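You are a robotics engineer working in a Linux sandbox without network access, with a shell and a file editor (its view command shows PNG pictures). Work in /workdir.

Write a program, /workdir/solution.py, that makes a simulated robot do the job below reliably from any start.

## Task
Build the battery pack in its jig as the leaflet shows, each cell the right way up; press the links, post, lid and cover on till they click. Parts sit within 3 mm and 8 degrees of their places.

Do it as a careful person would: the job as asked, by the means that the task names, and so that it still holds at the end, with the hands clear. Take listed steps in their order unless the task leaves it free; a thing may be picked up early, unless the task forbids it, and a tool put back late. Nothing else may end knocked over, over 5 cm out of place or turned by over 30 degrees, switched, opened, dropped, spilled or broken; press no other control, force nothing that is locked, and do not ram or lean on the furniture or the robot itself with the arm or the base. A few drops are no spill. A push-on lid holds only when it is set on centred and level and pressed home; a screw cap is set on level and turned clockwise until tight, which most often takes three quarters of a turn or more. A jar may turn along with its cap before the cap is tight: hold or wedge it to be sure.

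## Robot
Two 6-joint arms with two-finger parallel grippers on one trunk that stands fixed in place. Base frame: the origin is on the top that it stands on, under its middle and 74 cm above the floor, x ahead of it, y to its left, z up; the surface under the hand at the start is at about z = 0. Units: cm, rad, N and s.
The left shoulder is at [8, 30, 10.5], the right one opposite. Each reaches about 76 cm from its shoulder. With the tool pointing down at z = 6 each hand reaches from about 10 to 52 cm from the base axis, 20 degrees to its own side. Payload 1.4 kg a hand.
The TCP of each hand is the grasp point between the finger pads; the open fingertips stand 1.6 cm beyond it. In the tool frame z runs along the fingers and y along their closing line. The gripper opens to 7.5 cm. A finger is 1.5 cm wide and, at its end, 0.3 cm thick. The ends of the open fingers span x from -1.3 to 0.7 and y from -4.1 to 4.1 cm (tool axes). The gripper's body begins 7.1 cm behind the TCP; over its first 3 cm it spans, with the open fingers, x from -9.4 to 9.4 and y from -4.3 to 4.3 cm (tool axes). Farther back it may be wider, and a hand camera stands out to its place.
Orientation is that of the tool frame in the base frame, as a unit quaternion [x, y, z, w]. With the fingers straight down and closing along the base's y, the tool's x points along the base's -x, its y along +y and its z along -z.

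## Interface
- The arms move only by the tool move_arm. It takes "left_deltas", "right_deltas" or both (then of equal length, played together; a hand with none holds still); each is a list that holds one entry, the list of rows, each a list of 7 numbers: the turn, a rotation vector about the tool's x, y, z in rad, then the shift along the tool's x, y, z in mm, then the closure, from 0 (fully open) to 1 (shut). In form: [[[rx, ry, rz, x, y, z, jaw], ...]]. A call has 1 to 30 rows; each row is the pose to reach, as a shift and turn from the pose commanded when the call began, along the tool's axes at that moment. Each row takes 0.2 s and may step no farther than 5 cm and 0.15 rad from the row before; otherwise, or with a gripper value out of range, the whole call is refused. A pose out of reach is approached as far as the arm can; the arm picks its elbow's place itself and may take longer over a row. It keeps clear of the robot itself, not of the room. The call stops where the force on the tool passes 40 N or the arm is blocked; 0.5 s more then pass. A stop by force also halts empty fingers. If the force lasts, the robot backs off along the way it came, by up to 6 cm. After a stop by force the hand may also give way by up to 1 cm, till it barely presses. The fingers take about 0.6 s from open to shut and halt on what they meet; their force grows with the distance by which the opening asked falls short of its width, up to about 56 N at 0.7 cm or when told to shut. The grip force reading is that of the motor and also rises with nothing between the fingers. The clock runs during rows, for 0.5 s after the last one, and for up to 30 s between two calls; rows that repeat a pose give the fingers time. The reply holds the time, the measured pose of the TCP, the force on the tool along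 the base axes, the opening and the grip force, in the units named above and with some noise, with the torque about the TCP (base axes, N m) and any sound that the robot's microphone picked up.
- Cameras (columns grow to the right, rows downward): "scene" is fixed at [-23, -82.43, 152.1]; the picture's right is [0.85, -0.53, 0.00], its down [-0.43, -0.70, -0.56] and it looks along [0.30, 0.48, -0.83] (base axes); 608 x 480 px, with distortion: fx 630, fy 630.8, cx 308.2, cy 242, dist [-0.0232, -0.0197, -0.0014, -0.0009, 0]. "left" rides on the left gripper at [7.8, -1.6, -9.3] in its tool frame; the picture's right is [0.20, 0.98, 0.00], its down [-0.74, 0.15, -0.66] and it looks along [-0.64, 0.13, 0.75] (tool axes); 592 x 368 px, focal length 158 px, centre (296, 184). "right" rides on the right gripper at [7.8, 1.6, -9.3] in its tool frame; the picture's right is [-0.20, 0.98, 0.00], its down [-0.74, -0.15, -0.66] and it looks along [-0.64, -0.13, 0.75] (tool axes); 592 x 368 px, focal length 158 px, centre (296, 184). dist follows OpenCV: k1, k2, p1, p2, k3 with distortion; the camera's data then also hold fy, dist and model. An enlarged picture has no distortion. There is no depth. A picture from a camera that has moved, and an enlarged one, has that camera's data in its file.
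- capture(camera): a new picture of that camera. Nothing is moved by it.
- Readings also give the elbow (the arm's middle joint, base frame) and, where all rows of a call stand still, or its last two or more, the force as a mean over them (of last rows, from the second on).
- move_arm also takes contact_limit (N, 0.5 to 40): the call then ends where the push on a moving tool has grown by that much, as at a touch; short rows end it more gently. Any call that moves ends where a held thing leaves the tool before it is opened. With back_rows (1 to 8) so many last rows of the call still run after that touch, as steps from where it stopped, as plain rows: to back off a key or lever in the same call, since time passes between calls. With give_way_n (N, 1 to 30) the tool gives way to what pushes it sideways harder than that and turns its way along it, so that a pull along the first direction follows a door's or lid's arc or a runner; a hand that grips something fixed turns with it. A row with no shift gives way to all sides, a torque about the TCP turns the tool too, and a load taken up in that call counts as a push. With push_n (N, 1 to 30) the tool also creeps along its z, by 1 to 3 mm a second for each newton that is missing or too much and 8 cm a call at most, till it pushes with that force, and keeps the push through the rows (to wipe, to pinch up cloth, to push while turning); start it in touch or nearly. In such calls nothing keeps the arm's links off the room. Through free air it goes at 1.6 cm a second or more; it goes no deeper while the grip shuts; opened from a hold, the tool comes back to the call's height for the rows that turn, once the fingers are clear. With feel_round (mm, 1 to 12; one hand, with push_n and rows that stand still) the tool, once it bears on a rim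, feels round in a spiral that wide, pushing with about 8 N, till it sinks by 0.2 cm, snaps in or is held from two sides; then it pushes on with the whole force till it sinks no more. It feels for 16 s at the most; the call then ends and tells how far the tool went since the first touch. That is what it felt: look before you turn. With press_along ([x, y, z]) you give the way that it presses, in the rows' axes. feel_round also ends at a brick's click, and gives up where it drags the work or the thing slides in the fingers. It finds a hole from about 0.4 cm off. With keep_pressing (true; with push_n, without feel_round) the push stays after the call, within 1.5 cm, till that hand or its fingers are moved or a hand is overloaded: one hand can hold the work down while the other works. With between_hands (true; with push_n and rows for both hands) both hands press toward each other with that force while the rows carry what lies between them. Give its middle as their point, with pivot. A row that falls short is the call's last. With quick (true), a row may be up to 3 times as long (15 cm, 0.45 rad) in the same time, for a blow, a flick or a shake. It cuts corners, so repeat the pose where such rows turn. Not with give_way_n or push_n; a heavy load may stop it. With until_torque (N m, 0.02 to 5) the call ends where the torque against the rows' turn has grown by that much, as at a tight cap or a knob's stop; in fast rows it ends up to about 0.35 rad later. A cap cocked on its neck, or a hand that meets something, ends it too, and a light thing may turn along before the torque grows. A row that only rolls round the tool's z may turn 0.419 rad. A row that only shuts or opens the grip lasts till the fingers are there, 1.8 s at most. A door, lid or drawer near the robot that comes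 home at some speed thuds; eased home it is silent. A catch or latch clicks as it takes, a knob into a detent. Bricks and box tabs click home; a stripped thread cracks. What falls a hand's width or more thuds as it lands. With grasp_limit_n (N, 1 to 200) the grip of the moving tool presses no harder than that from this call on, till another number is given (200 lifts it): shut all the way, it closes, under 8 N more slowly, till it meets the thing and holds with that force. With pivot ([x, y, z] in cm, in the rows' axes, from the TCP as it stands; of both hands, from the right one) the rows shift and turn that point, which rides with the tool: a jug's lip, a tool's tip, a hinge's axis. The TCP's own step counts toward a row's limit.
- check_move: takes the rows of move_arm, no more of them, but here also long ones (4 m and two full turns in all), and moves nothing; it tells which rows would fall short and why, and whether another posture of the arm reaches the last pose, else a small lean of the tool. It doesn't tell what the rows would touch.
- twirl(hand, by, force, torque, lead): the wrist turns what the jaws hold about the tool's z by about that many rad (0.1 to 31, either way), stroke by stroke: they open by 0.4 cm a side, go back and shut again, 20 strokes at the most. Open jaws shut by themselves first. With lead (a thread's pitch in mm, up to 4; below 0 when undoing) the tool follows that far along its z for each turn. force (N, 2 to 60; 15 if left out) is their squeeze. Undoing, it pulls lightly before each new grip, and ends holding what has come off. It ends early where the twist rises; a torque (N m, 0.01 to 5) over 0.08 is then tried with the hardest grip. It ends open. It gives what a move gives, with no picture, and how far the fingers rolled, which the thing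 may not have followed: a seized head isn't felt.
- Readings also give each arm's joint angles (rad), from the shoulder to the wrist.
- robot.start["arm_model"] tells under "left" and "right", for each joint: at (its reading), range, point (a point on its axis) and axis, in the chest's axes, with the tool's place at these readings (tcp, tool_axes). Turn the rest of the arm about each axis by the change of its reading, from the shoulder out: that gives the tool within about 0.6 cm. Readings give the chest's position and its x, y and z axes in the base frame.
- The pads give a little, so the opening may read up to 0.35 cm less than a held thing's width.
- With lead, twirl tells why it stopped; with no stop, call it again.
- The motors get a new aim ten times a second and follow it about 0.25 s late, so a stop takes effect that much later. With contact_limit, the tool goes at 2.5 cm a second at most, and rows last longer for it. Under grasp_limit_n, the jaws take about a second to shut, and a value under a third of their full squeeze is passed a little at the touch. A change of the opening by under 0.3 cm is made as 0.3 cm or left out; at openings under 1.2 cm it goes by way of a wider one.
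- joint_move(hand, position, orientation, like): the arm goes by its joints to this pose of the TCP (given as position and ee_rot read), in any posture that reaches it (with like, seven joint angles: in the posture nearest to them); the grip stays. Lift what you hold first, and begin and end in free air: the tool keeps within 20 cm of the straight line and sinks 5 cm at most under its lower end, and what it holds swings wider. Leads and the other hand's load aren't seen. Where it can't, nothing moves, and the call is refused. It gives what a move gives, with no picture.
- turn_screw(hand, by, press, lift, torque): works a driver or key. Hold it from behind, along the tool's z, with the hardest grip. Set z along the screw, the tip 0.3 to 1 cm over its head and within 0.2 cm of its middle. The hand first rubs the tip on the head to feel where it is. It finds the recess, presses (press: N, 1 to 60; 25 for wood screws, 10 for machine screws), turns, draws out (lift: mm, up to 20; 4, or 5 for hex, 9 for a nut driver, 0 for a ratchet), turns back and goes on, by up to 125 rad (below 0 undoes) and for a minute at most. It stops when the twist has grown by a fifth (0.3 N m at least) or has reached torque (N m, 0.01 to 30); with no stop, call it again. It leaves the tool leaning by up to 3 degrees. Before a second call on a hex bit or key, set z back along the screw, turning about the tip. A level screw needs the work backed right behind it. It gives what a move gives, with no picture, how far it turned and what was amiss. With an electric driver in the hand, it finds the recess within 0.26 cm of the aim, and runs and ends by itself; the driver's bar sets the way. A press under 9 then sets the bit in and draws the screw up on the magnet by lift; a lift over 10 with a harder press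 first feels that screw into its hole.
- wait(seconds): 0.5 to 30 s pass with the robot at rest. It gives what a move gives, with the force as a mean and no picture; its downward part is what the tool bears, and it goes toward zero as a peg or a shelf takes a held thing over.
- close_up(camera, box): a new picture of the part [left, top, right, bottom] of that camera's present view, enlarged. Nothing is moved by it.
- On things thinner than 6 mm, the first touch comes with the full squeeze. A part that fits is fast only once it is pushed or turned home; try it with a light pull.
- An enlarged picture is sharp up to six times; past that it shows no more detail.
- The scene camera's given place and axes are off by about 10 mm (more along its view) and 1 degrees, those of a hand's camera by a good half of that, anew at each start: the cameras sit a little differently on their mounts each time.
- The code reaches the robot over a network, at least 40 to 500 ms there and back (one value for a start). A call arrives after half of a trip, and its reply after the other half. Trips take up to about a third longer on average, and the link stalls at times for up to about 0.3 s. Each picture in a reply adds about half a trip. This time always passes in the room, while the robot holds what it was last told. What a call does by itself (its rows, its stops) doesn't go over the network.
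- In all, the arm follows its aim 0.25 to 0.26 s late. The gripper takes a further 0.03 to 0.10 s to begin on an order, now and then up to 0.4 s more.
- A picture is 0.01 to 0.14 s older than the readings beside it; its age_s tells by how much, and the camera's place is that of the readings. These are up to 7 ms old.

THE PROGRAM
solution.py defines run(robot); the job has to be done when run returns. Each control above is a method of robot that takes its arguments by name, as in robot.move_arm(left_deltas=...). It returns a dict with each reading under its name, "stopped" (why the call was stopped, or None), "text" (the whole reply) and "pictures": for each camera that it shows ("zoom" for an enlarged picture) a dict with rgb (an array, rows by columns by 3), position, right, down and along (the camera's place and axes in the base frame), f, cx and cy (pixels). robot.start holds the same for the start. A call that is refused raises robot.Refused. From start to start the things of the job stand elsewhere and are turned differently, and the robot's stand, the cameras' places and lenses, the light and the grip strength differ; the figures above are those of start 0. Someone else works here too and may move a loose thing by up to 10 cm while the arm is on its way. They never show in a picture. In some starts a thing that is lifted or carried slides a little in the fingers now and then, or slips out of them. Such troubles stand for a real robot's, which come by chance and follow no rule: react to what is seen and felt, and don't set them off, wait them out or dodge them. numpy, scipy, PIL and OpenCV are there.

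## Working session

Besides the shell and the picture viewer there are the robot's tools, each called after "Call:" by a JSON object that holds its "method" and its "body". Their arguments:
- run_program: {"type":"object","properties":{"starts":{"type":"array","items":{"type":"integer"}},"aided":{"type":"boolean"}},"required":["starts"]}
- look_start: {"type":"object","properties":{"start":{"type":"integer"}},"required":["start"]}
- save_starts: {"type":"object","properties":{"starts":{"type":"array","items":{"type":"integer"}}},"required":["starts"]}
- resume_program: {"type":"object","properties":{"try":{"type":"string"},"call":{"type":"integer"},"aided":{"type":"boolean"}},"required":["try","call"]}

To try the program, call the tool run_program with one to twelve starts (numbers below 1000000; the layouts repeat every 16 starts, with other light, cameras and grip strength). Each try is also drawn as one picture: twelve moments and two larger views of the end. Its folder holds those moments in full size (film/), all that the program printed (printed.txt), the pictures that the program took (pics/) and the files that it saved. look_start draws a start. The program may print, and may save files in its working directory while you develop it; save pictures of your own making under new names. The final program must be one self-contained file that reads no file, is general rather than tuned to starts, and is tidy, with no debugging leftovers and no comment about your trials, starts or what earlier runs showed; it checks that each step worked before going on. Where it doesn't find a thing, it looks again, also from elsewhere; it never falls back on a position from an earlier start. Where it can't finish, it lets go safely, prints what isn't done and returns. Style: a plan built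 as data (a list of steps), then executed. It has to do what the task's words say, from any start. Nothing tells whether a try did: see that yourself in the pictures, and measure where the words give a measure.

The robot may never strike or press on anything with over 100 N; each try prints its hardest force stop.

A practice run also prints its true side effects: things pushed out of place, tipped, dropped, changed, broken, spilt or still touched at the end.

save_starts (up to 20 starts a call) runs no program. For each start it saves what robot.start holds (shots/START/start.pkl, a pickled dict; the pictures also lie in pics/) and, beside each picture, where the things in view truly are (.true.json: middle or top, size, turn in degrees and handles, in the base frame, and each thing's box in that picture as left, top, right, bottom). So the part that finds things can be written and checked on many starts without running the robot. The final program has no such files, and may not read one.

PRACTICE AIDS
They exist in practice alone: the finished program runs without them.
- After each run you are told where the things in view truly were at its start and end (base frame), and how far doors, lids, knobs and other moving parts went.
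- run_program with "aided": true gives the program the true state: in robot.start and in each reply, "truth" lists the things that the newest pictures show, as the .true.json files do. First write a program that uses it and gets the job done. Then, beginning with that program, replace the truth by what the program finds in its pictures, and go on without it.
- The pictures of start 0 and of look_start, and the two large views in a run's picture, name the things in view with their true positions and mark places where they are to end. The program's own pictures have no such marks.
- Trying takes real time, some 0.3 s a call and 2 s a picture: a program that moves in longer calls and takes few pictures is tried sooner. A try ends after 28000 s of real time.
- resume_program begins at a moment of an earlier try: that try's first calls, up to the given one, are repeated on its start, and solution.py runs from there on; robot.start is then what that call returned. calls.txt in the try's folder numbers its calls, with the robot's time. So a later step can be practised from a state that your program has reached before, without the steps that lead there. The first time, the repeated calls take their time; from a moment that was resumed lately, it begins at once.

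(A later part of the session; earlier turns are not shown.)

```bash
cd /workdir && cat src/f_sight.py
```

```text
# ---------------------------------------------------------------- finding and measuring

VIEW = np.array([592, 368])
POCKET_FLOOR = 0.3
# How a fallen thing may be tilted out of a rest, and how high its lowest point may lie.
TILTS = np.r_[[EYE], spin(X, [-0.4, 0.4]), spin(Y, [-0.4, 0.4])]
PERCHES = np.array([0.3, 1.5, 4.0])


@dataclass
class Sighting:
    """One fit of a thing to a picture, what the filter needs to learn from it, and the guess that it began with."""
    pose: np.ndarray
    edges: float
    paint: float
    evidence: tuple
    guess: np.ndarray
    askew: bool

    @property
    def merit(self):
        return self.edges + 0.5 * self.paint - 0.08 * self.askew

    @property
    def good(self):
        return self.edges > 0.62 and self.paint > -0.1 and self.merit > 0.85


def best_of(sightings):
    return max(sightings, key=lambda sighting: sighting.merit, default=None)


def alike(kind, first, second, turn=0.3, way=0.8):
    steps = offset(first @ kind.twins, second)
    return bool(((length(steps[:, :3]) < turn) & (length(steps[:, 3:]) < way)).any())


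def in_line(kind, poses, perches, eye, spot):
    """Poses shifted till a thing's middle is on the line from the eye to a spot, and its lowest point on a perch."""
    centred = shift(*-carry(poses, kind.shape.middle[None])[:, 0].T) @ poses
    heights = perches - carry(centred, kind.shape.corners)[..., Z].min(1, keepdims=True)
    middles = eye + (spot - eye) * (heights[..., None] - eye[Z]) / (spot - eye)[Z]
    return (shift(*middles.T) @ centred).reshape(-1, 4, 4)


class Sight:
    """What is known about the bench, and the ways of looking that keep it up to date."""

    def __init__(self, robot):
        self.robot = robot
        self.arms = [Arm(robot, side) for side in SIDES]
        self.things = [Thing(kind) for kind in KINDS for _ in range(kind.count)]
        self.belief = Belief(self.arms, self.things)
        self.at_work = False

    def all(self, kind):
        return [thing for thing in self.things if thing.kind is kind]

    def one(self, kind):
        return self.all(kind)[0]

    def known(self):
        return [thing for thing in self.things if thing.pose is not None]

    def missing(self, kind):
        return [thing for thing in self.all(kind) if thing.pose is None]

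    def placed(self, arm, things):
        back = inverse(arm.eye())
        return [(thing.shape, back @ thing.place()) for thing in things]

    def others(self, arm, thing):
        return self.placed(arm, [other for other in self.known() if other is not thing])

    def picture(self, arm, around=None, bare=False):
        """A picture of the arm's camera, enlarged around some points of the table if they are given."""
        self.belief.forget_play(arm)
        if around is None:
            data = self.robot.capture(camera=arm.side)["pictures"][arm.side]
        else:
            points = carry(inverse(arm.eye()), around)
            pixels = np.clip(158.1 * points[:, :2] / np.maximum(points[:, 2:], 2) + VIEW / 2, 0, VIEW)
            half = VIEW / 2 * np.clip(((np.ptp(pixels, axis=0) + 12) / VIEW).max() * 1.1, 1 / 6, 1)
            middle = np.clip((pixels.min(0) + pixels.max(0)) / 2, half, VIEW - half)
            frame = [int(round(edge)) for edge in (*(middle - half), *(middle + half))]
            data = self.robot.close_up(camera=arm.side, box=frame)["pictures"]["zoom"]
        picture = Picture(data, arm.balance, arm.table)
        if not bare:
            solids = finger_solids(arm.gap, -6.9) + [GRIPPER_BODY]
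            picture.covered = picture.mask([(solids, inverse(arm.mount()))], 1 + picture.focal / 200)
        return picture

    def close_picture(self, arm, thing, margin):
        corners = carry(thing.place(), thing.shape.corners)
        return self.picture(arm, (corners[:, None] + margin * grid([-1, 1], [-1, 1], [0])).reshape(-1, 3))

    def calibrate(self, arm):
        """Learns the camera's colours from the grey gripper and the table, and its place from the fingers."""
        arm.open_to(FULL_GAP)
        tint = tints(self.robot.capture(camera=arm.side)["pictures"][arm.side]["rgb"])
        grey, table = (np.median(part.reshape(-1, 3), 0) for part in (tint[320:360, 270:320], tint[:150]))
        arm.balance, arm.table = np.r_[grey[:2], table[2]], (table - grey)[:2]
        fingers = Thing(Kind("fingers", Shape(*finger_solids(arm.gap))))
        fingers.pose, fingers.holder = EYE, arm
        picture = self.picture(arm, carry(arm.place(), grid([0], [-6, 6], [2.5, -2])), bare=True)
        sighting = best_of(self.measure(arm, picture, fingers, []) for _ in range(3))
        if sighting.edges < 0.7:
            raise Trouble(f"the {arm.side} camera does not show its fingers clearly")
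        self.belief.learn(*sighting.evidence)

    def measure(self, arm, picture, thing, others=None, hint=None):
        """Fits a thing to a picture, from a hint, from where it is expected, or from where its paint matches."""
        shape, sightings = thing.shape, []
        others = self.others(arm, thing) if others is None else others
        expected, slopes, spread = self.belief.expect(arm, thing)
        chosen = picture.unhidden(shape, expected, shape.spots, others, itself=False)
        for attempt in range(3):
            start = expected if hint is None else hint
            if attempt != (hint is None and picture.blur(shape, expected, spread) > 3):
                start = picture.climb(shape, expected[None], np.linalg.cholesky(spread)[None], chosen)[0][0]
            pose, information, edges = picture.fit(shape, start, expected, spread, others)
            match, whole = picture.paint_match(shape, pose, picture.unhidden(shape, pose, shape.spots, others))
            step = offset(expected, pose)
            likely = step @ np.linalg.solve(spread, step) < 45
            sightings.append(Sighting(pose, edges * likely, match / max(whole, 1), (slopes, spread, step, information),
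                                      thing.pose, thing.askew))
            best = best_of(sightings)
            if best.edges > 0.8 or (attempt and best.paint < 0):
                break
        return best

    def look(self, arm, thing, picture=None, edges=1.0):
        """Measures a thing that should be about where it is thought to be; tells whether it is.
        Of a thing that is sure to be there, that share of its edges will do, whatever its paint."""
        if picture is None:
            picture = self.close_picture(arm, thing, np.sqrt(np.trace(self.belief.expect(arm, thing)[2][3:, 3:])))
        sighting = self.measure(arm, picture, thing)
        seen = sighting.good or sighting.edges > edges
        if seen:
            self.belief.learn(*sighting.evidence)
        return seen

    def refit(self, arm, thing, pose, doubts):
        """Measures a thing that is sure to be near a pose, allowing it more and more likely turns and shifts."""
        thing.pose, tried = pose, []
        picture = self.close_picture(arm, thing, 0.7)
        for number, (turns, shifts) in enumerate(doubts):
            self.unsure(thing, pose, turns, shifts)
            sighting = self.measure(arm, picture, thing)
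            tried.append((sighting.merit - 0.06 * number, number, sighting))
            if sighting.good or sighting.edges > 0.7:
                break
        _, number, sighting = max(tried)
        self.unsure(thing, pose, *doubts[number])
        if sighting.edges > 0.45:
            self.belief.learn(*sighting.evidence)
        return sighting

    def in_view(self, arm, picture, thing):
        """The share of the thing's near side that the picture can show, and how well its paint matches there."""
        shape, pose = thing.shape, inverse(arm.eye()) @ thing.place()
        spots = carry(pose, shape.spots)
        front = (spots * (shape.normals @ pose[:3, :3].T)).sum(1) < 0
        pixels = picture.project(spots)
        shown = front & picture.inside(pixels) & ~picture.covered[picture.index(pixels)] & (spots[:, 2] > 1)
        shown[shown] = picture.unhidden(shape, pose, shape.spots[shown], self.others(arm, thing), itself=False)
        match, whole = picture.paint_match(shape, pose, shown)
        return shown.sum() / front.sum(), match / max(whole, 1)

    def tied(self, arm):
        """Whether the arm knows where it stands among the things found so far."""
        return min((np.trace(self.belief.expect(arm, thing)[2][3:, 3:]) for thing in self.known()), default=0) < 0.7

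    def pockets(self, kind):
        """The floors of the pockets in which such things can stand."""
        floors = [np.zeros((0, 3))]
        for wanted, owner, places in ((CELL, RACK, POCKETS), (CELL, BASE, HOLES), (SENSOR, STAND, [(0, 0)])):
            holder = self.one(owner)
            if kind is wanted and holder.pose is not None and not holder.loose:
                floors.append(carry(holder.place(), np.array([[x, y, POCKET_FLOOR] for x, y in places])))
        return np.concatenate(floors)

    def buried(self, kind, pose):
        """Whether a thing at this pose would reach into the table or, outside of pockets, into a known thing."""
        spots = carry(pose, kind.shape.spots)
        inside = spots[:, Z] < -0.4
        for other in self.known():
            own = carry(inverse(other.place()), spots)
            inside |= np.any([solid.contains(own, -0.25) for solid in other.shape.solids], 0)
        beside = (length(spots[:, None, :2] - self.pockets(kind)[:, :2]) > 1.5).all(1)
        return (inside & beside).mean() > 0.03

    def guesses(self, arm, picture, kind, starts, turns, shifts):
        """The likeliest poses near these for a thing not yet known, going by paint alone. Its likely turns
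        are about the table's axes; its likely shifts are the columns of a matrix."""
        eye, shape, some = arm.eye(), kind.shape, slice(None, None, 2)
        starts = starts[np.argsort(-picture.paint_match(shape, inverse(eye) @ starts, some)[0])[:36]]
        steps, back = np.zeros((len(starts), 6, 6)), np.swapaxes(starts[:, :3, :3], 1, 2)
        steps[:, :3, :3], steps[:, 3:, 3:] = back * turns, back @ shifts
        steps[:, 3:, :3] = np.cross(shape.middle, steps[:, :3, :3], axisb=1, axisc=1)
        poses, matches = picture.climb(shape, inverse(eye) @ starts, steps, some, 24, 7)
        shares = matches / np.maximum(picture.paint_match(shape, poses, some)[1], 1)
        found = []
        for index in np.argsort(-shares * np.abs(matches) ** 0.5):
            pose = eye @ poses[index]
            if shares[index] > 0.1 and len(found) < 3 and not any(alike(kind, pose, other) for other in found):
                found += [] if self.taken(arm, kind, pose) or self.buried(kind, pose) else [pose]
        return found

    def resting_guesses(self, arm, picture, kind, spot):
        """Guesses for a thing that stands in a pocket or rests on the table."""
        pockets = [pocket for pocket in self.pockets(kind) if length(pocket[:2] - spot[:2]) < 1.5]
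        if pockets:
            starts, slack = shift(*pockets[0]) @ kind.rests[:-1], 0.15
        else:
            starts, slack = shift(*spot[:2]) @ kind.lies, 0.5 + 0.1 * kind.shape.radius
        return self.guesses(arm, picture, kind, starts, (0, 0, 0.25), np.diag([slack, slack, 0]))

    def fallen_guesses(self, arm, picture, kind, spot):
        """Guesses for a thing that has fallen over on the table, on the line of sight to a spot."""
        starts, slack = in_line(kind, kind.falls, np.zeros(1), arm.eye()[:3, 3], spot), 0.5 + 0.1 * kind.shape.radius
        return self.guesses(arm, picture, kind, starts, (0, 0, 0.25), np.diag([slack, slack, 0]))

    def askew_guesses(self, arm, picture, kind, spot):
        """Guesses for a thing that lies tilted or raised somewhere on the line of sight to a spot."""
        eye = arm.eye()[:3, 3]
        sight, slack = unit(spot - eye), 0.3 + 0.1 * kind.shape.radius
        starts = in_line(kind, (TILTS[:, None] @ np.r_[kind.lies, kind.falls]).reshape(-1, 4, 4), PERCHES, eye, spot)
        fellows = [thing for thing in self.known() if thing.kind is kind]
        picture = picture.without([(shape.solids, pose) for shape, pose in self.placed(arm, fellows)])
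        shifts = slack * np.eye(3) + (1 - slack / 2) * np.outer(sight, sight)
        return self.guesses(arm, picture, kind, starts, (0.22,) * 3, shifts)

    def taken(self, arm, kind, pose):
        """Whether a known thing could be the one that the arm sees at this pose."""
        for other in self.known():
            if other.kind is kind:
                away = carry(inverse(other.place()) @ pose, kind.shape.middle[None])[0] - kind.shape.middle
                if away @ np.linalg.solve(self.belief.expect(arm, other)[2][3:, 3:] + 0.25 * np.eye(3), away) < 10:
                    return True
        return False

    def unsure(self, thing, pose, turns, shifts):
        """Gives a thing a pose, with likely errors along its holder's axes."""
        spread = doubt(pose, turns, shifts)
        if thing.kind.round:
            spread[Z] = spread[:, Z] = 0
        thing.pose = pose
        self.belief.restart(thing, spread)

    def lay(self, thing, pose, askew=False):
        """Takes a thing to be loose, and about at this pose.
        A round one that lies askew is rolled till its y is level."""
        thing.holder, thing.askew = None, askew
        if askew:
            roll = math.atan2(pose[Z, Y], pose[Z, X]) * thing.kind.round
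            self.unsure(thing, pose @ spin(Z, roll), (0.12,) * 3, (0.5,) * 3)
        else:
            self.unsure(thing, pose, (0.004, 0.004, 0.12), (0.5, 0.5, 0.03))

    def try_out(self, arm, picture, thing, guess, askew, hint=None):
        """Measures a missing thing as if it were known to be about at this pose."""
        self.lay(thing, guess, askew)
        sighting = self.measure(arm, picture, thing, hint=hint)
        sighting.edges *= self.in_view(arm, picture, thing)[0] > 0.45
        thing.pose = None
        if askew and self.buried(thing.kind, arm.eye() @ sighting.pose):
            sighting.edges = 0
        return sighting

    def half_turned(self, arm, picture, thing, sighting, axis):
        """The same sighting with the thing turned by half about one of its axes."""
        turn = shift(z=thing.shape.middle[Z]) @ spin(axis, PI) @ shift(z=-thing.shape.middle[Z])
        return self.try_out(arm, picture, thing, sighting.guess @ turn, sighting.askew, sighting.pose @ turn)

    def right_way_up(self, arm, picture, thing, sighting):
        """The best of a box's half turns, which share their outline. The top has more marks that could be
        missed; the cover's mouth shows by being darker than its rim."""
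        def bonus(pose):
            rim, inside = picture.tint[..., 2][picture.index(picture.project(carry(pose, COVER_MOUTH)))]
            return 0.07 if inverse(pose)[Z, 3] > 0 else 0.7 * np.mean(rim - inside) * (thing.kind is COVER)
        tried = [sighting] + [self.half_turned(arm, picture, thing, sighting, axis) for axis in (X, Y, Z)]
        return max(tried, key=lambda one: one.merit + bonus(one.pose))

    def identify(self, arm, picture, thing, spot, anyhow, hunch=None):
        """Tries to make out a missing thing about a spot, if need be lying anyhow; tells whether it did.
        A thing whose ends differ has to fit clearly better one way round than the other."""
        kind = thing.kind
        tried = [] if hunch is None else [self.try_out(arm, picture, thing, hunch, thing.askew)]
        for guess in self.resting_guesses(arm, picture, kind, spot):
            if not any(alike(kind, guess, one.guess) and not one.askew for one in tried):
                tried.append(self.try_out(arm, picture, thing, guess, False))
        if anyhow and len(kind.falls) and not any(one.merit > 1.1 and one.guess is hunch for one in tried):
            tried += [self.try_out(arm, picture, thing, guess, False)
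                      for guess in self.fallen_guesses(arm, picture, kind, spot)]
        if anyhow and not any(one.merit > 1.1 for one in tried):
            for guess in self.askew_guesses(arm, picture, kind, spot):
                rough = self.try_out(arm, picture, thing, guess, True)
                tried += [rough, self.try_out(arm, picture, thing, arm.eye() @ rough.pose, True)]
        best = max((one for one in tried if one.good), default=None, key=lambda one: (
            one.merit + 0.1 * (one.guess is hunch) - 0.15 * (kind.fallen(one.guess) and not thing.tumbled)))
        if best and (kind.fallen(best.guess) or (thing.tumbled and len(kind.falls))):
            best, hunch, thing.tumbled = self.right_way_up(arm, picture, thing, best), None, True
        familiar = best and hunch is not None and alike(kind, hunch, best.guess)
        if best and len(kind.twins) == 1 and not (familiar or kind.fallen(best.guess)):
            turned = self.half_turned(arm, picture, thing, best, Z)
            best = best_of([best, turned]) if abs(best.merit - turned.merit) > 0.05 else None
        if best and best.good and not self.taken(arm, kind, arm.eye() @ best.pose):
            self.lay(thing, best.guess, best.askew)
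            self.belief.learn(*best.evidence)
        return thing.pose is not None

    def blobs(self, arm, picture, kind, paints):
        """Points on the table for each patch of these paints that could be such a thing and that
        no known thing explains, nearest first."""
        plain_paint = kind.paint in ("steel", "black", "shiny")
        alike_things = [thing for thing in self.known() if plain_paint or set(paints) & set(thing.shape.paints)]
        grow = 1 + picture.focal / 100
        explained = picture.mask([(shape.solids, pose) for shape, pose in self.placed(arm, alike_things)], grow)
        ground = (picture.off_table < 3) | (picture.score("wood") > 0) | picture.mask(
            [(shape.solids, pose) for shape, pose in self.placed(arm, self.known())], grow)
        mask = np.uint8(np.any([picture.score(paint) > 0 for paint in paints], 0) & ~explained & ~picture.covered)
        _, labels, stats, _ = cv2.connectedComponentsWithStats(cv2.morphologyEx(mask, cv2.MORPH_CLOSE, disc(1)))
        eye, found = arm.eye(), []
        for label in np.flatnonzero(stats[1:, cv2.CC_STAT_AREA] > picture.focal ** 2 / 2500) + 1:
            patch = np.uint8(labels == label)
            rays = picture.rays(np.argwhere(patch)[:, ::-1]) @ eye[:3, :3].T
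            if (unit(rays)[:, Z] > -0.3).any():
                continue
            depths = (kind.shape.middle[Z] * 1.3 - eye[Z, 3]) / rays[:, Z]
            points = eye[:3, 3] + rays * depths[:, None]
            size = ((depths / picture.focal) ** 2 / length(rays)).sum() / (kind.shape.spot_area * len(kind.shape.spots))
            rim = (cv2.dilate(patch, disc(grow + 3)) > cv2.dilate(patch, disc(grow))) & ~picture.covered
            on_table = ground[rim].sum() > rim.sum() * (0.6 if kind is SENSOR else 0.35)
            if 0.05 < size < (2 if kind is CELL else 0.7) and on_table and length(points.mean(0) - eye[:3, 3]) < 56:
                found.append(points)
        return sorted(found, key=lambda points: length(points.mean(0) - eye[:3, 3]))

    def find_all(self, arm, picture, kind):
        """Makes out the missing things of a kind that a close picture shows."""
        eye = arm.eye()
        for pocket in sorted(self.pockets(kind), key=lambda point: length(point - eye[:3, 3])):
            shown = picture.inside(picture.project(carry(inverse(eye), pocket + kind.shape.corners))).all()
            if shown and self.missing(kind) and not self.taken(arm, kind, shift(*pocket)):
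                self.identify(arm, picture, self.missing(kind)[0], pocket, False)
        for points in self.blobs(arm, picture, kind, kind.clues):
            in_pocket = length(self.pockets(kind)[:, :2] - points.mean(0)[:2]).min(initial=9) < 2
            if self.missing(kind) and (self.at_work or not (in_pocket or kind is SENSOR)):
                self.identify(arm, picture, self.missing(kind)[0], points.mean(0), self.at_work)

    def discover(self, arm, picture):
        """Takes a close look at whatever in a whole picture could be a missing thing."""
        for kind in KINDS:
            spots = []
            for _ in range(6):
                blobs = self.blobs(arm, picture, kind, kind.clues) if self.missing(kind) else []
                blobs = [points for points in blobs if all(length(points.mean(0) - spot) > 2 for spot in spots)]
                if not blobs:
                    break
                spots.append(blobs[0].mean(0))
                margin = grid([-1, 1], [-1, 1], [-1, 1]) * (1.2 + 0.1 * kind.shape.radius)
                close = self.picture(arm, (blobs[0][:, None] + margin).reshape(-1, 3))
                for wanted in (kind, CELL, SENSOR)[:3 if kind in (RACK, STAND) else 1]:
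                    self.find_all(arm, close, wanted)
```

```bash
cd /workdir && cat src/i_skills.py src/j_plan.py
```

```text
# ---------------------------------------------------------------- doing the work

# Looks over the bench, as (heading, radius, height, roll): the ring is always taken, the rest while things are missing.
RING = [(heading, TUCKED_RADIUS, TUCKED_HEIGHT, 0) for heading in (1.25, 0.65, 0.05, -0.55)]
FARTHER = [(0.95, 32, 15, 0), (0.35, 32, 15, 0), (-0.25, 32, 15, 0), (-0.85, 28, 15, 0),
           (0.1, 38, 14, 1.5), (0.7, 38, 14, -1.5), (0.9, 22, 17, 1.7), (-0.2, 22, 17, -1.7)]
INWARD = [(heading, 17, 12.5, 0, -0.22) for heading in (1.2, 0.6, 0.0, -0.6)]
# Where a part that sticks on its way in is tried next, aside from its line.
PECKS = [(0, 0), (0, 0), (0.17, 0), (-0.17, 0), (0, 0.17), (0, -0.17),
         (0.2, 0.2), (-0.2, -0.2), (0.2, -0.2), (-0.2, 0.2)]
ATTEMPTS, MOST_DARING = 40, 5
HARDEST_PUSH = 33


@dataclass
class Step:
    """Sets a part on its seat, a pose in the axes of the thing that takes it. At the entered height over
    its seat it is past every rim; it is then pressed till it clicks, or let go at one of the drops.
    For that, the tool should lean no more than the steepest."""
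    name: str
    kind: Kind
    onto: Kind
    seat: np.ndarray
    entered: float
    clicks: bool = False
    drops: tuple = (0.0,)
    steepest: float = PI / 2


def nearest_twin(kind, pose, grip, tool):
    """Of the tool poses that hold a part at this pose, the one most like a given one."""
    options = pose @ kind.twins @ grip
    return options[length(offset(tool, options)[:, :3]).argmin()]


class Builder(Sight):
    """Carries out steps."""

    def __init__(self, robot):
        super().__init__(robot)
        self.ground = Ground(self.arms)
        self.failures, self.daring, self.just_put = [], 0, None
        self.looks = [(arm, look) for looks in (FARTHER, INWARD, RING) for arm in self.arms[::-1] for look in looks]

    def planner(self, wanted=None):
        """A planner for the bench as it is; a wanted thing that lies askew is not in its own way."""
        standing = [thing for thing in self.known()
                    if not isinstance(thing.holder, Arm) and not (thing is wanted and thing.askew)]
        return Planner(self.arms, Relief(self.ground, self.arms, standing, self.daring), self.failures, self.daring)

    def park(self, arm):
        if np.abs(arm.joints - tucked(arm, PARKED)).max() > 0.1:
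            arm.follow(self.planner().route(arm, tucked(arm, PARKED)))

    def travel(self, arm, joints):
        for other in self.arms:
            if other is not arm:
                self.park(other)
        arm.follow(self.planner().route(arm, joints))

    def view(self, arm):
        """Takes in all that the camera shows: landmarks, things that have gone, things that were missing."""
        picture = self.picture(arm)
        self.ground.pictures.append((arm, arm.joints, picture))
        ranges = {thing: length(thing.middle() - arm.eye()[:3, 3]) for thing in self.known()}
        for thing, distance in ranges.items():
            if thing.kind is not CELL and distance < 60 and self.in_view(arm, picture, thing)[0] > 0.5:
                if not self.tied(arm):
                    self.look(arm, thing)
                elif not thing.kind.grasps and distance < 45:
                    self.look(arm, thing, picture)
        if self.tied(arm):
            for thing in [thing for thing, distance in ranges.items() if thing.loose and distance < 30]:
                share, paint = self.in_view(arm, picture, thing)
                if share > 0.7 and paint < 0.1:
                    self.find_again(arm, thing)
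            self.discover(arm, picture)

    def look_again(self, spot):
        """Lines up every look of both arms, first those toward a spot."""
        looks = [(arm, look) for arm in self.arms for look in RING + FARTHER + INWARD]
        middles = [carry(over_table(arm.side, *look), np.array([[-9, 0, look[2]]]))[0] for arm, look in looks]
        self.looks = [looks[index] for index in np.argsort(length(middles - spot * [1, 1, 0]))]

    def lose(self, thing):
        self.look_again(thing.middle())
        thing.pose = thing.holder = None

    def find_again(self, arm, thing):
        """Measures a loose thing afresh; it counts as missing if it is not about where it was."""
        pose, middle, picture = thing.pose, thing.middle(), self.close_picture(arm, thing, 1.0)
        thing.pose = None
        if not self.identify(arm, picture, thing, middle, self.at_work, pose):
            self.look_again(middle)
        return thing.pose is not None

    def begin(self):
        for arm in self.arms:
            arm.follow([tucked(arm, PARKED / 2)])
        for arm in self.arms[::-1]:
            self.calibrate(arm)
            arm.open_to(0)
            for heading, *_ in RING:
                arm.follow([tucked(arm, heading)])
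                self.view(arm)
        self.search(*KINDS)
        self.at_work = True

    def search(self, *kinds):
        """Works through the looks that are lined up while a thing of these kinds is missing."""
        for _ in range(len(self.looks)):
            if not any(self.missing(kind) for kind in kinds):
                return
            arm, look = self.looks.pop(0)
            with contextlib.suppress(Trouble):
                arm.open_to(0)
                self.travel(arm, backward(arm.side, over_table(arm.side, *look)))
                self.view(arm)

    def take(self, move):
        """Picks a thing up, unless a look from above shows that the plan no longer fits."""
        arm, thing, grasp = move.arm, move.thing, move.grasp
        opening = grasp.width + self.planner().opening
        arm.open_to(min(arm.gap, opening))
        self.travel(arm, raised(arm, arm.joints_for(move.tool), move.tool[Z, 3] + 7))
        arm.open_to(opening)
        self.view(arm)
        if thing.pose is None or length(thing.middle() - move.tool[:3, 3]) > thing.shape.radius + 3:
            return
        if not self.find_again(arm, thing):
            return self.view(arm)
        tool = nearest_twin(thing.kind, thing.place(), grasp.pose, move.tool)
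        step = offset(move.tool, tool)
        if length(step[:3]) > 0.4 or length(step[3:]) > 3 or not self.planner(thing).fits(arm, tool, opening):
            return
        arm.follow([arm.joints_for(above(tool, RETREAT))])
        if not (arm.feel_down(tool) and arm.reach(tool, 0.16)):
            raise Trouble(f"the fingers met something on their way to the {thing.kind.name}")
        arm.open_to(0)
        if abs(arm.gap - grasp.width) > 0.5:
            arm.open_to(opening)
            raise Trouble(f"the fingers missed the {thing.kind.name}")
        slip = nudge(offset(arm.place(), tool) * [0, 1, 0, 1, 0, 1])
        arm.held, arm.width = thing, grasp.width
        thing.holder, thing.pose, thing.askew = arm, slip @ inverse(grasp.pose), False
        arm.rise(RETREAT)
        self.look_in_hand(arm)

    def look_in_hand(self, arm):
        """Measures how the held thing sits in the fingers, between which it may have slid and turned."""
        self.refit(arm, arm.held, arm.held.pose,
                   [((0.02, turn, 0.02), (way, 0.05, way)) for turn, way in ((0.05, 0.2), (0.15, 0.45), (0.4, 0.9))])

    @staticmethod
    def let_go(arm):
        """Opens the fingers and lifts them clear of the thing."""
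        top, arm.held = carry(arm.held.place(), arm.held.shape.corners)[:, Z].max(), None
        arm.relax()
        arm.open_to(arm.width + OPEN_TO_LEAVE)
        arm.rise(RETREAT)
        if arm.place()[Z, 3] < top + 1:
            arm.follow([raised(arm, arm.joints, top + 2.5)])

    def set_down(self, move):
        """Leaves the held thing on the table."""
        arm, thing = move.arm, move.thing
        self.travel(arm, arm.joints_for(shift(z=RETREAT) @ move.tool))
        self.look_in_hand(arm)
        tool = nearest_twin(thing.kind, move.target, inverse(thing.pose), move.tool)
        rest, tool = tool @ thing.pose, eased(tool, thing.kind.give)
        sunk = max(-carry(tool @ thing.pose, thing.shape.corners)[:, Z].min(), 0)
        arm.slide(shift(z=sunk + 0.6) @ tool)
        arm.slide(shift(z=sunk - 0.25) @ tool, pace=0.3, free=False)
        self.lay(thing, rest)
        self.let_go(arm)

    def look_at_pack(self, arm, holder):
        """Measures the thing that takes a part or, if that is hidden, the one under it; tells whether it could.
        A hand that leans far over sees the base by the links on it."""
        if holder.holder:
            self.belief.loosen(holder, np.diag([0.001] * 3 + [0.02] * 3) ** 2)
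        landmarks = [link for link in self.all(LINK) if link.holder is holder and arm.place()[Z, Z] > -0.75]
        seen = [self.look(arm, link) for link in landmarks] + [self.look(arm, holder, edges=0.52)]
        return any(seen) or (holder.holder and self.look_at_pack(arm, holder.holder))

    def insert(self, move, step):
        """Lines the held part up over its seat, guides it in and presses it home, unless a look from
        above shows that the plan no longer fits."""
        arm, thing, holder = move.arm, move.thing, self.one(step.onto)
        hover = self.planner().hover(thing.kind, move.target)
        self.travel(arm, arm.joints_for(shift(z=hover - move.drop) @ move.tool))
        if not self.look_at_pack(arm, holder):
            raise Trouble(f"the {holder.kind.name} does not show clearly")
        self.look_in_hand(arm)
        seat = nearest_twin(thing.kind, holder.place() @ step.seat, inverse(thing.pose), move.tool)
        if length(offset(move.tool, shift(z=move.drop) @ seat) / [0.1, 0.1, 0.1, 0.5, 0.5, 0.5]) > 1:
            return
        arm.clicked = False
        goal = step.entered if step.clicks else move.drop + 0.12
        if not self.guide_in(arm, seat, hover - 0.5, goal, step.entered) or (step.clicks and not self.press(arm, seat)):
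            arm.slide(shift(z=hover) @ seat)
            raise Trouble(f"the {thing.kind.name} does not go home")
        self.just_put = move
        self.settle(thing, step)
        self.let_go(arm)

    def settle(self, thing, step):
        """Takes a thing to be on its seat."""
        thing.holder, thing.askew = self.one(step.onto), False
        self.unsure(thing, step.seat, (0.005,) * 3, (0.03,) * 3)

    def guide_in(self, arm, seat, height, goal, enough):
        """Brings the held part down from one height over its seat to the goal, or at least deep enough.
        Where it sticks, it is lifted a little and tried a bit aside."""
        for aside in PECKS:
            line = shift(*aside) @ seat
            arm.slide(shift(z=height) @ line)
            arm.reach(shift(z=height) @ line, 0.1)
            height = self.ease_down(arm, line, goal, enough)
            if arm.clicked or height <= max(goal, enough):
                return True
            height += 0.5
        return False

    @staticmethod
    def ease_down(arm, seat, goal, enough):
        """Lowers the held part with a light push and a stir where it sticks; gives the height that it came to."""
        stalls, height = 0, arm.place()[Z, 3] - seat[Z, 3]
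        while height > goal and stalls < 1 + (height > enough) and not arm.clicked:
            before, lower = height, shift(z=max(height - 0.8, goal - 0.25)) @ seat
            if stalls:
                arm.lean(lower, stir=0.4)
            else:
                arm.slide(lower, pace=0.4, free=False)
            height = arm.place()[Z, 3] - seat[Z, 3]
            stalls = 0 if before - height > 0.3 else stalls + 1
        return height

    @staticmethod
    def press(arm, seat):
        """Pushes down harder and harder, yielding to a strong push from the side; tells whether something clicked."""
        aside = np.zeros(2)
        with contextlib.suppress(Trouble):
            for depth in np.arange(0.6, 10, 0.6):
                if arm.clicked or length(arm.force) > HARDEST_PUSH:
                    break
                aside += 0.05 * unit(arm.force[:2]) * max(length(arm.force[:2]) - 6, 0)
                arm.lean(shift(*aside, -depth) @ seat)
        return arm.clicked

    def inspect(self, arm, thing, step):
        """Checks that a part sits on its seat; if not, it counts as loose again."""
        arm.follow([raised(arm, arm.joints, self.just_put.tool[Z, 3] + RETREAT + 3)])
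        self.just_put = None
        self.look_at_pack(arm, thing.holder)
        sighting = self.refit(arm, thing, step.seat, [((0.015,) * 3, (0.05, 0.05, way)) for way in (0.2, 1.2)])
        if not step.clicks and sighting.paint < -0.2:
            self.lose(thing)
            raise Trouble(f"the {thing.kind.name} is not where it was put")
        if not step.clicks and sighting.good and (thing.pose - step.seat)[Z, 3] > min(step.entered, 0.8):
            self.lay(thing, thing.place(), askew=True)
            raise Trouble(f"the {thing.kind.name} sits too high")
        self.settle(thing, step)

    def candidates(self, step):
        """What could serve for a step: the thing in hand, else one that is in the seat's way, else all loose ones."""
        held = [arm.held for arm in self.arms if arm.held]
        if held:
            return held
        self.search(step.kind, step.onto)
        if self.missing(step.onto):
            return []
        loose = [thing for thing in self.known() if thing.kind is step.kind and thing.loose]
        seat = self.one(step.onto).place() @ step.seat
        return [thing for thing in loose if length((thing.place() - seat)[:2, 3]) < 1.5] or loose

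    def rethink(self, step, things):
        """With no way in sight, tries again with more daring; then also starts over with the parts."""
        self.failures, self.daring = [], self.daring + 1
        if self.daring > MOST_DARING:
            raise Hopeless(f"no way was found to get the {step.kind.name} to its place")
        if not things:
            self.look_again(np.array([30, 0, 0]))
        for thing in things if self.daring % 2 == 0 else []:
            if thing.loose:
                self.lose(thing)
            else:
                self.set_down(self.planner().any_stop(thing.holder))

    def choose(self, things, goal):
        """The next move, if there is one: first for a thing that lies askew, as it may be in the way of others."""
        for thing in things:
            move = thing.askew and self.planner(thing).next_move([thing], goal)
            if move:
                return move
        return self.planner().next_move(things, goal)

    def advance(self, step):
        """Makes one move toward a step's end; tells whether the step is done."""
        if self.just_put:
            self.inspect(self.just_put.arm, self.just_put.thing, step)
            return True
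        things, holder = self.candidates(step), self.one(step.onto)
        for thing in things:
            seated = alike(step.kind, thing.place(), holder.place() @ step.seat, 0.14, 0.3)
            if seated and thing.loose and not step.clicks:
                self.settle(thing, step)
                return True
        move = things and self.choose(things, Goal(holder.place() @ step.seat, step.drops, step.steepest))
        if not move:
            self.rethink(step, things)
            return False
        held = move.arm.held
        try:
            if move.target is None:
                self.take(move)
            elif move.final:
                self.insert(move, step)
            else:
                self.set_down(move)
        except Trouble:
            self.failures += [move] * (1 if move.arm.dropped() else 2)
            raise
        self.failures += [move] * (move.arm.held is held)
        return False

    def recover(self):
        """Takes stock after some trouble, and draws the hands back from the work."""
        for arm in self.arms:
            if arm.dropped():
                self.lose(arm.held)
                arm.held.tumbled, arm.held = True, None
            arm.relax()
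            if arm.place()[Z, 3] < 10:
                if not arm.held and arm.closure == 1:
                    arm.open_to(arm.gap + OPEN_TO_LEAVE)
                arm.follow([raised(arm, arm.joints, arm.place()[Z, 3] + RETREAT)])

    def accomplish(self, step):
        self.failures, self.daring, troubled = [], 0, False
        for _ in range(ATTEMPTS):
            try:
                if troubled:
                    self.recover()
                troubled = False
                if self.advance(step):
                    return
            except Trouble as trouble:
                print(f"{step.name}: {trouble}")
                troubled = True
        raise Hopeless("too many tries")

    def finish(self):
        """Sets down whatever is still held, and parks both arms."""
        for arm in self.arms:
            with contextlib.suppress(Trouble):
                self.recover()
                if arm.held:
                    self.set_down(self.planner().any_stop(arm))
        for arm in self.arms:
            with contextlib.suppress(Trouble):
                self.park(arm)


# ---------------------------------------------------------------- the plan

HOLE_FLOOR, CELL_TOP = 0.3, 4.6
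PLUS_UP = [hole for number, hole in enumerate(HOLES) if number % 4 in (1, 2)]
MINUS_UP = [hole for hole in HOLES if hole not in PLUS_UP]
CELL_DROPS = (0.0, 1.45, 1.8)

PLAN = [
    Step("base into the jig", BASE, JIG, shift(z=0.4), entered=0.35, steepest=0.63),
    Step("heat sensor into its hole", SENSOR, BASE, shift(*SENSOR_HOLE, 1.2), entered=1.0, drops=(0.0, 0.7)),
    *[Step(f"plus-up cell {number}", CELL, BASE, shift(*hole, HOLE_FLOOR), entered=1.9, drops=CELL_DROPS)
      for number, hole in enumerate(PLUS_UP, 1)],
    *[Step(f"minus-up cell {number}", CELL, BASE, shift(*hole, CELL_TOP) @ FLIPPED, entered=1.9, drops=CELL_DROPS)
      for number, hole in enumerate(MINUS_UP, 1)],
    *[Step(f"link {number}", LINK, BASE, shift(*fin, CELL_TOP), entered=0.45, clicks=True, steepest=0.63)
      for number, fin in enumerate(LINK_FINS, 1)],
    Step("terminal post", POST, BASE, shift(*POST_FIN, CELL_TOP), entered=0.45, clicks=True),
    Step("lid", LID, BASE, shift(z=2.4), entered=0.4, clicks=True, steepest=0.63),
    Step("contact cover", COVER, LID, shift(*POST_FIN, 4.85), entered=0.6, clicks=True, steepest=0.63),
]


def run(robot):
    builder, to_do = Builder(robot), list(PLAN)
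    try:
        builder.begin()
        while to_do:
            builder.accomplish(to_do[0])
            to_do.pop(0)
    except (Trouble, Hopeless, robot.Refused) as trouble:
        print(f"Stopped: {trouble}. Not done: {', '.join(step.name for step in to_do)}.")
    builder.finish()
```

```bash
cd /workdir && cat src/h_planner.py src/g_ground.py
```

```text
# ---------------------------------------------------------------- planning

OPEN_TO_TAKE, OPEN_TO_LEAVE = 1.5, 0.6
RETREAT = 3.0
STOP_COST = 5.0
MOST_FAILURES = 6
PARKED = -0.55


@dataclass
class Goal:
    """Where a part is to end, how far above that it may be let go, and how far the tool should lean at most."""
    pose: np.ndarray
    drops: tuple
    steepest: float


@dataclass
class Move:
    """An arm's next errand: to take a thing, or to leave it at a pose (final, or a stop on the way)."""
    arm: Arm
    thing: Thing
    grasp: Grasp
    tool: np.ndarray
    target: np.ndarray = None
    drop: float = 0.0
    final: bool = False


def above(tool, height):
    """The pose from which the fingers come down: straight above, but square to their closing line."""
    way = unit(EYE[Z, :3] - tool[..., Z, Y, None] * tool[..., :3, Y])
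    return shift(*np.moveaxis(height * way, -1, 0)) @ tool


def eased(tool, give):
    """A steep tool pose turned back about its pads by up to that much, and lifted a little for it."""
    lean = np.arctan2(-tool[..., Z, X], -tool[..., Z, Z])
    turn = np.clip(np.abs(lean) - 0.45, 0, give)
    return shift(z=turn) @ tool @ shift(z=1) @ spin(Y, turn * np.sign(lean)) @ shift(z=-1) if give else tool


def raised(arm, joints, height):
    """A posture lifted till the tool is that high: straight up as far as that goes, then by the shoulder
    or, from close to the arm's axis, toward the tucked posture."""
    pose = arm.place(joints)
    for posture in arm.joints_for(shift(z=np.linspace(0, max(height - pose[Z, 3], 0), 12)) @ pose):
        if joint_room(posture) < min(0.1, joint_room(joints) - 1e-6):
            break
        joints = posture
    if length(pose[:2, 3] - arm.axis()) > TUCKED_RADIUS:
        postures = joints - np.outer(np.arange(0, min(1.0, joints[1] - LOWEST[1] - 0.1), 0.01), np.eye(6)[1])
    else:
        postures = np.linspace(joints, np.r_[tucked(arm, heading_of(arm, joints))[:5], joints[5]], 40)
    high = arm.place(postures)[:, Z, 3] > height - 0.01
    return postures[high.argmax() if high.any() else -1]


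def tucked(arm, heading):
    return backward(arm.side, over_table(arm.side, heading, TUCKED_RADIUS, TUCKED_HEIGHT))


def heading_of(arm, joints):
    return float(np.clip(-SIDES[arm.side] * joints[0], -1.3, 1.25))


def swung(arm, joints):
    """The same posture, turned away from the mast."""
    return np.r_[-SIDES[arm.side] * min(heading_of(arm, joints), 0.8), joints[1:]]


class Planner:
    """Chooses arms, grasps, stops and routes for the bench as it is known just now.
    The more daring it is, the closer it comes to the robot and the less it opens the fingers."""

    def __init__(self, arms, relief, failures, daring):
        self.arms, self.relief, self.failures = arms, relief, failures
        self.slack, self.opening = 0.12 * daring, OPEN_TO_TAKE - 0.15 * daring

    def robot_room(self, arm, joints, gaps, points):
        """How far the hand stays from its own arm and from the other, which is parked."""
        other = self.arms[arm is self.arms[0]]
        points = carry(inverse(other.foot(other.errors)), points)
        return np.min([own_room(arm, joints, gaps), column_room(other.side, tucked(other, PARKED), points) - 2.0,
                       box_room(PLATES[other.side], points) - 0.2], 0)

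    def tool_costs(self, arm, tools, gaps, lift):
        """How awkward each tool pose is, coming down from that far above; infinite where it will not do."""
        costs = np.full(tools.shape[:-2], np.inf)
        some = (np.abs(tools[..., Z, Y]) < 0.48) & (tools[..., Z, Z] < -0.3)
        joints = arm.joints_for(np.stack([tools[some], above(tools[some], lift)]))
        room = joint_room(joints).min(0)
        some[some], joints, room = room > 0.07, joints[:, room > 0.07], room[room > 0.07]
        if not some.any():
            return costs
        tools, gaps = tools[some], np.broadcast_to(gaps, some.shape)[some]
        fingers, body = hand_points(arm, joints[0], gaps)
        under, aside = self.relief.room(fingers, FINE), np.full(len(gaps), np.inf)
        close = (distances(self.arms, tools[:, :2, 3]).min(1) < 20) | (tools[:, X, 3] < 12)
        if close.any():
            points = np.concatenate([fingers[close], body[close]], 1)
            aside[close] = np.min([self.robot_room(arm, each, gaps[close], points) for each in joints[:, close]], 0)
        failed = sum(length(tools[:, :3] * [8, 8, 8, 1] - move.tool[:3] * [8, 8, 8, 1]).max(1) < 2
                     for move in self.failures if move.arm is arm)
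        clear = (under > -0.1) & (aside > -self.slack) & (self.relief.room(body, NEAR) > 0.8)
        costs[some] = (np.where(clear & (failed < MOST_FAILURES), 0, np.inf)
                       + 30 * np.maximum(0.17 - under, 0) + 0.7 * (self.relief.room(fingers, NEAR) < 0.12)
                       + 4 * np.maximum(1.0 - aside, 0) ** 2 + np.clip(2.3 - self.relief.room(body, WIDE), 0, 2)
                       + 40 * np.maximum(0.3 - room, 0) ** 2 + 4 * (1 + tools[:, Z, Z]) + 0.5 * failed ** 2
                       + 10 * tools[:, Z, Y] ** 2)
        return costs

    def fits(self, arm, tool, gap):
        return np.isfinite(self.tool_costs(arm, tool[None], gap, RETREAT)[0])

    def hold_costs(self, holds, twins, poses, openings=None, lift=RETREAT, give=0.0):
        """For each pose of a part and each hold (an arm and a grasp): the least cost, and the tool's pose for it."""
        costs, tools, openings = [], [], openings or [self.opening]
        for arm, some in itertools.groupby(holds, key=lambda hold: hold[0]):
            chosen = [grasp for _, grasp in some]
            options = eased(poses[:, None, None] @ twins[:, None] @ np.array([grasp.pose for grasp in chosen]), give)
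            widths = np.array([grasp.width for grasp in chosen])
            each = np.max([self.tool_costs(arm, options, widths + opening, lift) for opening in openings], 0)
            costs.append(each.min(1))
            tools.append(np.take_along_axis(options, each.argmin(1)[:, None, :, None, None], 1)[:, 0])
        return np.concatenate(costs, 1), np.concatenate(tools, 1)

    def hover(self, kind, pose):
        """How far above this pose a part is clear of all around it."""
        return max(0.9 - self.relief.room(carry(pose, np.r_[kind.shape.corners, kind.shape.spots]) * [1, 1, 0], NEAR)
                   - carry(pose, kind.shape.corners)[:, Z].min(), 1.2)

    def stops(self, kind, rests):
        """Groups of poses on free table at which a part can be set down, one group for each spot."""
        reach = distances(self.arms, SQUARES).min(1)
        spots = SQUARES[self.relief.bare & (reach < 48) & (reach > 16) & (SQUARES[:, X] > 14)]
        around = grid(*[np.linspace(-1, 1, 13)] * 2, [0])
        around = around[length(around) <= 1] * (kind.shape.radius + 0.5)
        spots = spots[self.relief.room(np.c_[spots, np.zeros(len(spots))][:, None] + around, WIDE) == 0]
        lies, groups = kind.turned(rests), []
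        while len(spots):
            spot = spots[np.argmin(distances(self.arms, spots).max(1))]
            spots = spots[length(spots - spot) > (6 if len(lies) > 2 else 3.5)]
            groups.append(shift(*spot) @ lies)
        return groups

    def stop_move(self, arm, stops):
        """The cheapest of these stops for the thing that an arm holds, if one will do."""
        grasp = Grasp(inverse(arm.held.pose), arm.width, 0)
        costs, tools = self.hold_costs([(arm, grasp)], arm.held.kind.twins, stops, give=arm.held.kind.give)
        if np.isfinite(costs.min()):
            return Move(arm, arm.held, grasp, tools[costs.argmin(), 0], stops[costs.argmin()])

    def any_stop(self, arm):
        """A move that rids an arm of what it holds, if need be from a little above the table."""
        stops = np.concatenate(self.stops(arm.held.kind, arm.held.kind.rests) or [[EYE]])
        for drop in (0.0, 0.5, 1.0):
            move = self.stop_move(arm, shift(z=drop) @ stops)
            if move:
                return move
        raise Trouble("there is no room on the table")

    def next_move(self, things, goal):
        """The first move on the cheapest way for one of these like things to the goal, if there is a way."""
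        kind, held = things[0].kind, isinstance(things[0].holder, Arm)
        holds = [(arm, grasp) for arm in self.arms for grasp in kind.grasps]
        twins, few_twins = kind.twins, kind.twins[::3 if kind.round else 1]
        if held:
            arm = things[0].holder
            holds.append((arm, Grasp(inverse(things[0].pose), arm.width, 0)))
            taking, take_tools = np.r_[[np.inf] * (len(holds) - 1), 0][None], None
        else:
            places = np.array([thing.place() for thing in things])
            taking, take_tools = self.hold_costs(holds, twins, places)
        own = np.array([grasp.cost for _, grasp in holds])
        lift = max(self.hover(kind, goal.pose) - min(goal.drops), RETREAT)
        ends = [self.hold_costs(holds, twins, shift(z=[drop]) @ goal.pose, (0, OPEN_TO_LEAVE),
                                max(lift - drop, RETREAT)) for drop in goal.drops]
        ending = np.concatenate([costs + drop + 3 * STOP_COST * (tools[..., Z, Z] > -math.cos(goal.steepest))
                                 for (costs, tools), drop in zip(ends, goal.drops)])
        to_go = ending.min(0)
        for rests, bearable in ((kind.rests[:kind.parks], STOP_COST + 1), (kind.rests, 8 * STOP_COST)):
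            groups = self.stops(kind, rests) if len(rests) and (taking + own + to_go).min() > bearable else []
            if groups:
                stops = np.concatenate(groups)
                stopping = {give: np.concatenate([self.hold_costs(holds, few_twins, group, give=give)[0]
                                                  for group in groups]) for give in {0, kind.give}}
                regrasps = np.where(np.arange(len(holds)) < len(holds) - held, own, np.inf)
                for _ in range(4):
                    by_stop = stopping[kind.give] + STOP_COST + (stopping[0] + regrasps + to_go).min(1, keepdims=True)
                    to_go = np.minimum(to_go, by_stop.min(0))
        totals = taking + own + to_go
        which, hold = np.unravel_index(totals.argmin(), totals.shape)
        if not np.isfinite(totals.min()):
            return None
        arm, grasp = holds[hold]
        if not held:
            return Move(arm, things[which], grasp, take_tools[which, hold])
        if ending[:, hold].min() == to_go[hold]:
            end = ending[:, hold].argmin()
            return Move(arm, things[0], grasp, ends[end][1][0, hold], goal.pose, goal.drops[end], True)
        return self.stop_move(arm, stops[by_stop[:, hold].argmin()][None])

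    def route_cost(self, arm, stations):
        """How much of a route passes close to something; infinite if it passes too close."""
        joints = np.concatenate([np.linspace(start, end, int(np.abs(end - start).max() / 0.025) + 2)
                                 for start, end in zip(stations, stations[1:])])
        points = list(hand_points(arm, joints, arm.gap))
        if arm.held:
            points.append(carry(arm.place(joints) @ arm.held.pose, arm.held.shape.corners))
        points = np.concatenate(points, 1)
        near, wide = (self.relief.room(points, margin) for margin in (NEAR, WIDE))
        aside = self.robot_room(arm, joints, arm.gap, points)
        if near.min() < 0.6 or aside.min() < -0.6 - self.slack:
            return np.inf
        return np.clip(2 - np.minimum(wide, aside), 0, 2).sum() + 0.01 * len(joints)

    def route(self, arm, end):
        """Stations from where the arm is to a posture: up, across and down, or else first swung away from the
        mast, or drawn in close to its own axis."""
        start = arm.joints
        routes = [[raised(arm, start, height), raised(arm, end, height)] for height in (11, 14, 17, 21, 25, 30)]
        routes += [[first, swung(arm, first), swung(arm, last), last] for first, last in routes] + [
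            [first, tucked(arm, heading_of(arm, first)), tucked(arm, heading_of(arm, last)), last]
            for first, last in routes[1:3]]
        costs = [self.route_cost(arm, stations) + 0.1 * number for number, stations in enumerate(routes)]
        if not np.isfinite(min(costs)):
            raise Trouble("the way is blocked")
        stations = [start, *routes[np.argmin(costs)], end]
        return [one for before, one in zip(stations, stations[1:]) if np.abs(one - before).max() > 1e-6] or [end]


# ---------------------------------------------------------------- free space

CORNER, EXTENT = np.array([-15, -100]), (95, 200)
SQUARES = grid(*map(np.arange, EXTENT)) + CORNER + 0.5
TALL, LOW = 25, 6
TUCKED_RADIUS, TUCKED_HEIGHT = 22, 17
FINE, NEAR, WIDE = range(3)
# Boxes as (front, middle, half width, top): those that the robot keeps round the arms' feet, the mast's
# foot and the mast, and the whole plate under each arm.
FRAME = np.array([[8.1, 30, 9.8, 4.33], [8.1, -30, 9.8, 4.33], [3.5, 0, 3.2, 3.5], [1.6, 0, 1.0, 99]])
PLATES = {side: np.array([[8.1, 30 * sign, 11.8, 5.5]]) for side, sign in SIDES.items()}


def distances(arms, spots):
    """How far spots on the table are from each arm's axis."""
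    return length(spots[:, None] - np.array([arm.axis() for arm in arms]))


class Ground:
    """How high unknown things may stand on each square of the table: no higher than where a camera saw past."""

    def __init__(self, arms):
        self.heights = np.where(distances(arms, SQUARES).min(1) < TUCKED_RADIUS + 12, TUCKED_HEIGHT - 6, TALL)
        self.pictures = []

    def carve(self, things):
        for arm, joints, picture in self.pictures:
            eye = arm.eye(joints)
            table = cv2.medianBlur(np.uint8(picture.off_table < 3), 5) > 0
            known = picture.mask([(thing.shape.solids, inverse(eye) @ thing.place()) for thing in things], 4)
            bare, low = (cv2.erode(np.uint8(mask & ~picture.covered), disc(2)) > 0 for mask in (table, table | known))
            for level in range(0, TALL, 3):
                points = carry(inverse(eye), np.c_[SQUARES, np.full(len(SQUARES), level)])
                pixels = picture.project(points)
                shown = picture.inside(pixels) & (points[:, Z] > 1) & (eye[Z, 3] - level > 0.3 * length(points))
                free = shown & (bare if level < LOW else low)[picture.index(pixels)]
                self.heights[free] = np.minimum(self.heights[free], level)
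        self.pictures = []


class Relief:
    """The heights of all that stands on the table, by the millimetre, grown by a fine, a near and a wide margin.
    What is unknown is taken to end that much sooner than the cameras have shown."""

    def __init__(self, ground, arms, things, daring):
        ground.carve(things)
        bodies = [carry(thing.place(), solid.corners) for thing in things for solid in thing.shape.solids]
        layer = np.zeros(np.multiply(EXTENT, 10), np.uint8)
        for corners in sorted(bodies, key=lambda corners: corners[:, Z].max()):
            hull = cv2.convexHull(np.int32((corners[:, :2] - CORNER) * 10)[:, ::-1].copy())
            cv2.fillConvexPoly(layer, hull, round(10 * corners[:, Z].max()))
        ground.heights[cv2.dilate(layer[5::10, 5::10].copy(), disc(2)).ravel() > 0] = 0
        self.bare = cv2.erode(np.uint8(ground.heights == 0).reshape(EXTENT), disc(3)).ravel() > 0
        unknown = ground.heights * (ground.heights > LOW) * (distances(arms, SQUARES).min(1) > 10)
        unknown = cv2.erode(np.uint8(unknown).reshape(EXTENT), disc(daring)).ravel()
        mast = length(SQUARES - np.mean([arm.axis() for arm in arms], 0) + [6, 0]) < 5.5 - 0.3 * daring
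        unknown = np.uint8(np.where(mast, TALL, unknown)).reshape(EXTENT)
        layer, self.layers = np.maximum(layer, np.kron(unknown, np.full((10, 10), 10, np.uint8))), []
        for margin in (1, 4, 10):
            layer = cv2.dilate(layer, disc(margin))
            self.layers.append(layer)

    def room(self, points, margin):
        """How far the lowest of some points stays above what is under it."""
        layer = self.layers[margin]
        index = np.clip(((points[..., :2] - CORNER) * 10).astype(int), 0, np.subtract(layer.shape, 1))
        return (points[..., Z] - layer[index[..., 0], index[..., 1]] / 10).min(-1)


def finger_points():
    shares = np.linspace(0, 1, 4)[:, None, None]
    outlines = [solid.outlines for solid in finger_solids(1, -6.3)]
    rings = np.concatenate([low + shares * (high - low) for low, high in outlines])
    return np.concatenate([rings.reshape(-1, 3)] + [rings[:, side] + share * (rings[:, side + 1] - rings[:, side])
                                                    for side in (0, 2) for share in (0.25, 0.5, 0.75)])


FINGER_POINTS = finger_points()
BODY_POINTS = np.r_[grid(np.linspace(-9.4, 0.9, 7), np.linspace(-4.3, 4.3, 5), [-6.3]),
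                    grid([-9.4, -4.4, 0.9], [-4.3, 0, 4.3], [-9, -12, -16]),
                    grid([4, 7.3, 9.7], [-2.9, 0, 2.9], [-9.6, -12.5])]


def spread_fingers(gaps):
    return FINGER_POINTS + np.sign(FINGER_POINTS) * [0, 1, 0] * (np.reshape(gaps, (-1, 1, 1)) - 1) / 2


def hand_points(arm, joints, gaps):
    """Points on the fingers, and on the gripper's body, the camera and the wrist."""
    tools, gaps = arm.place(joints), np.reshape(gaps, (-1, 1, 1))
    body = BODY_POINTS + np.sign(BODY_POINTS) * [0, 1, 0] * np.maximum(gaps / 2 - 1.3, 0) * (BODY_POINTS[:, Z:] > -7)
    elbow, pitch, wrist = (pose[:, :3, 3] for pose in arm.foot(arm.errors) @ np.array(links(arm.side, joints)[:3]))
    forearm = np.stack([wrist, pitch, 0.7 * pitch + 0.3 * elbow], 1) - [0, 0, 3.5]
    forearm[..., Z] += TALL * (forearm[..., Z] > TUCKED_HEIGHT + 4)
    return carry(tools, spread_fingers(gaps)), np.concatenate([carry(tools, body), forearm], 1)


def column_room(side, joints, points):
    """How far groups of points, in the robot's own axes, stay from an arm's foot, shoulder and upper arm."""
    hub = (shoulder(side) @ spin(Z, joints[..., 0]) @ shift(2))[..., None, :3, 3]
    upper = unit(links(side, joints)[0][..., None, :3, 3] - hub)
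    along = np.clip(((points - hub) * upper).sum(-1, keepdims=True), 0, UPPER_ARM)
    foot = np.hypot(length(points[..., :2] - shoulder(side)[:2, 3]), np.maximum(points[..., Z] - 5, 0))
    return np.min([foot - 3.8, length(points - hub) - 4.5, length(points - hub - along * upper) - 2.4], (0, -1))


def box_room(boxes, points):
    """How far groups of points, in the robot's own axes, stay from boxes of its frame."""
    x, y, z = np.moveaxis(points[..., None], -2, 0)
    beyond = np.stack([x - boxes[:, 0], np.abs(y - boxes[:, 1]) - boxes[:, 2], z - boxes[:, 3]])
    return (np.linalg.norm(np.maximum(beyond, 0), axis=0) + np.minimum(beyond.max(0), 0)).min((-1, -2))


def own_room(arm, joints, gaps):
    """How far the hand stays from where the robot would stop it short of itself."""
    tools = forward(arm.side, joints)
    fingers, body = carry(tools, spread_fingers(gaps)), carry(tools, np.r_[
        grid(np.linspace(-9.4, -0.2, 5), np.linspace(-4.8, 4.8, 5), [-7.1, -9, -12]),
        carry(camera_mount(arm.side), grid([-1.6, 0, 1.6], [-2, 0, 2], [-0.2, 0.6]))])
    return np.min([column_room(arm.side, joints, np.concatenate([fingers, body], 1)) - 0.5,
                   box_room(FRAME, fingers) - 1.6, box_room(FRAME, body) - 2.0], 0)
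```

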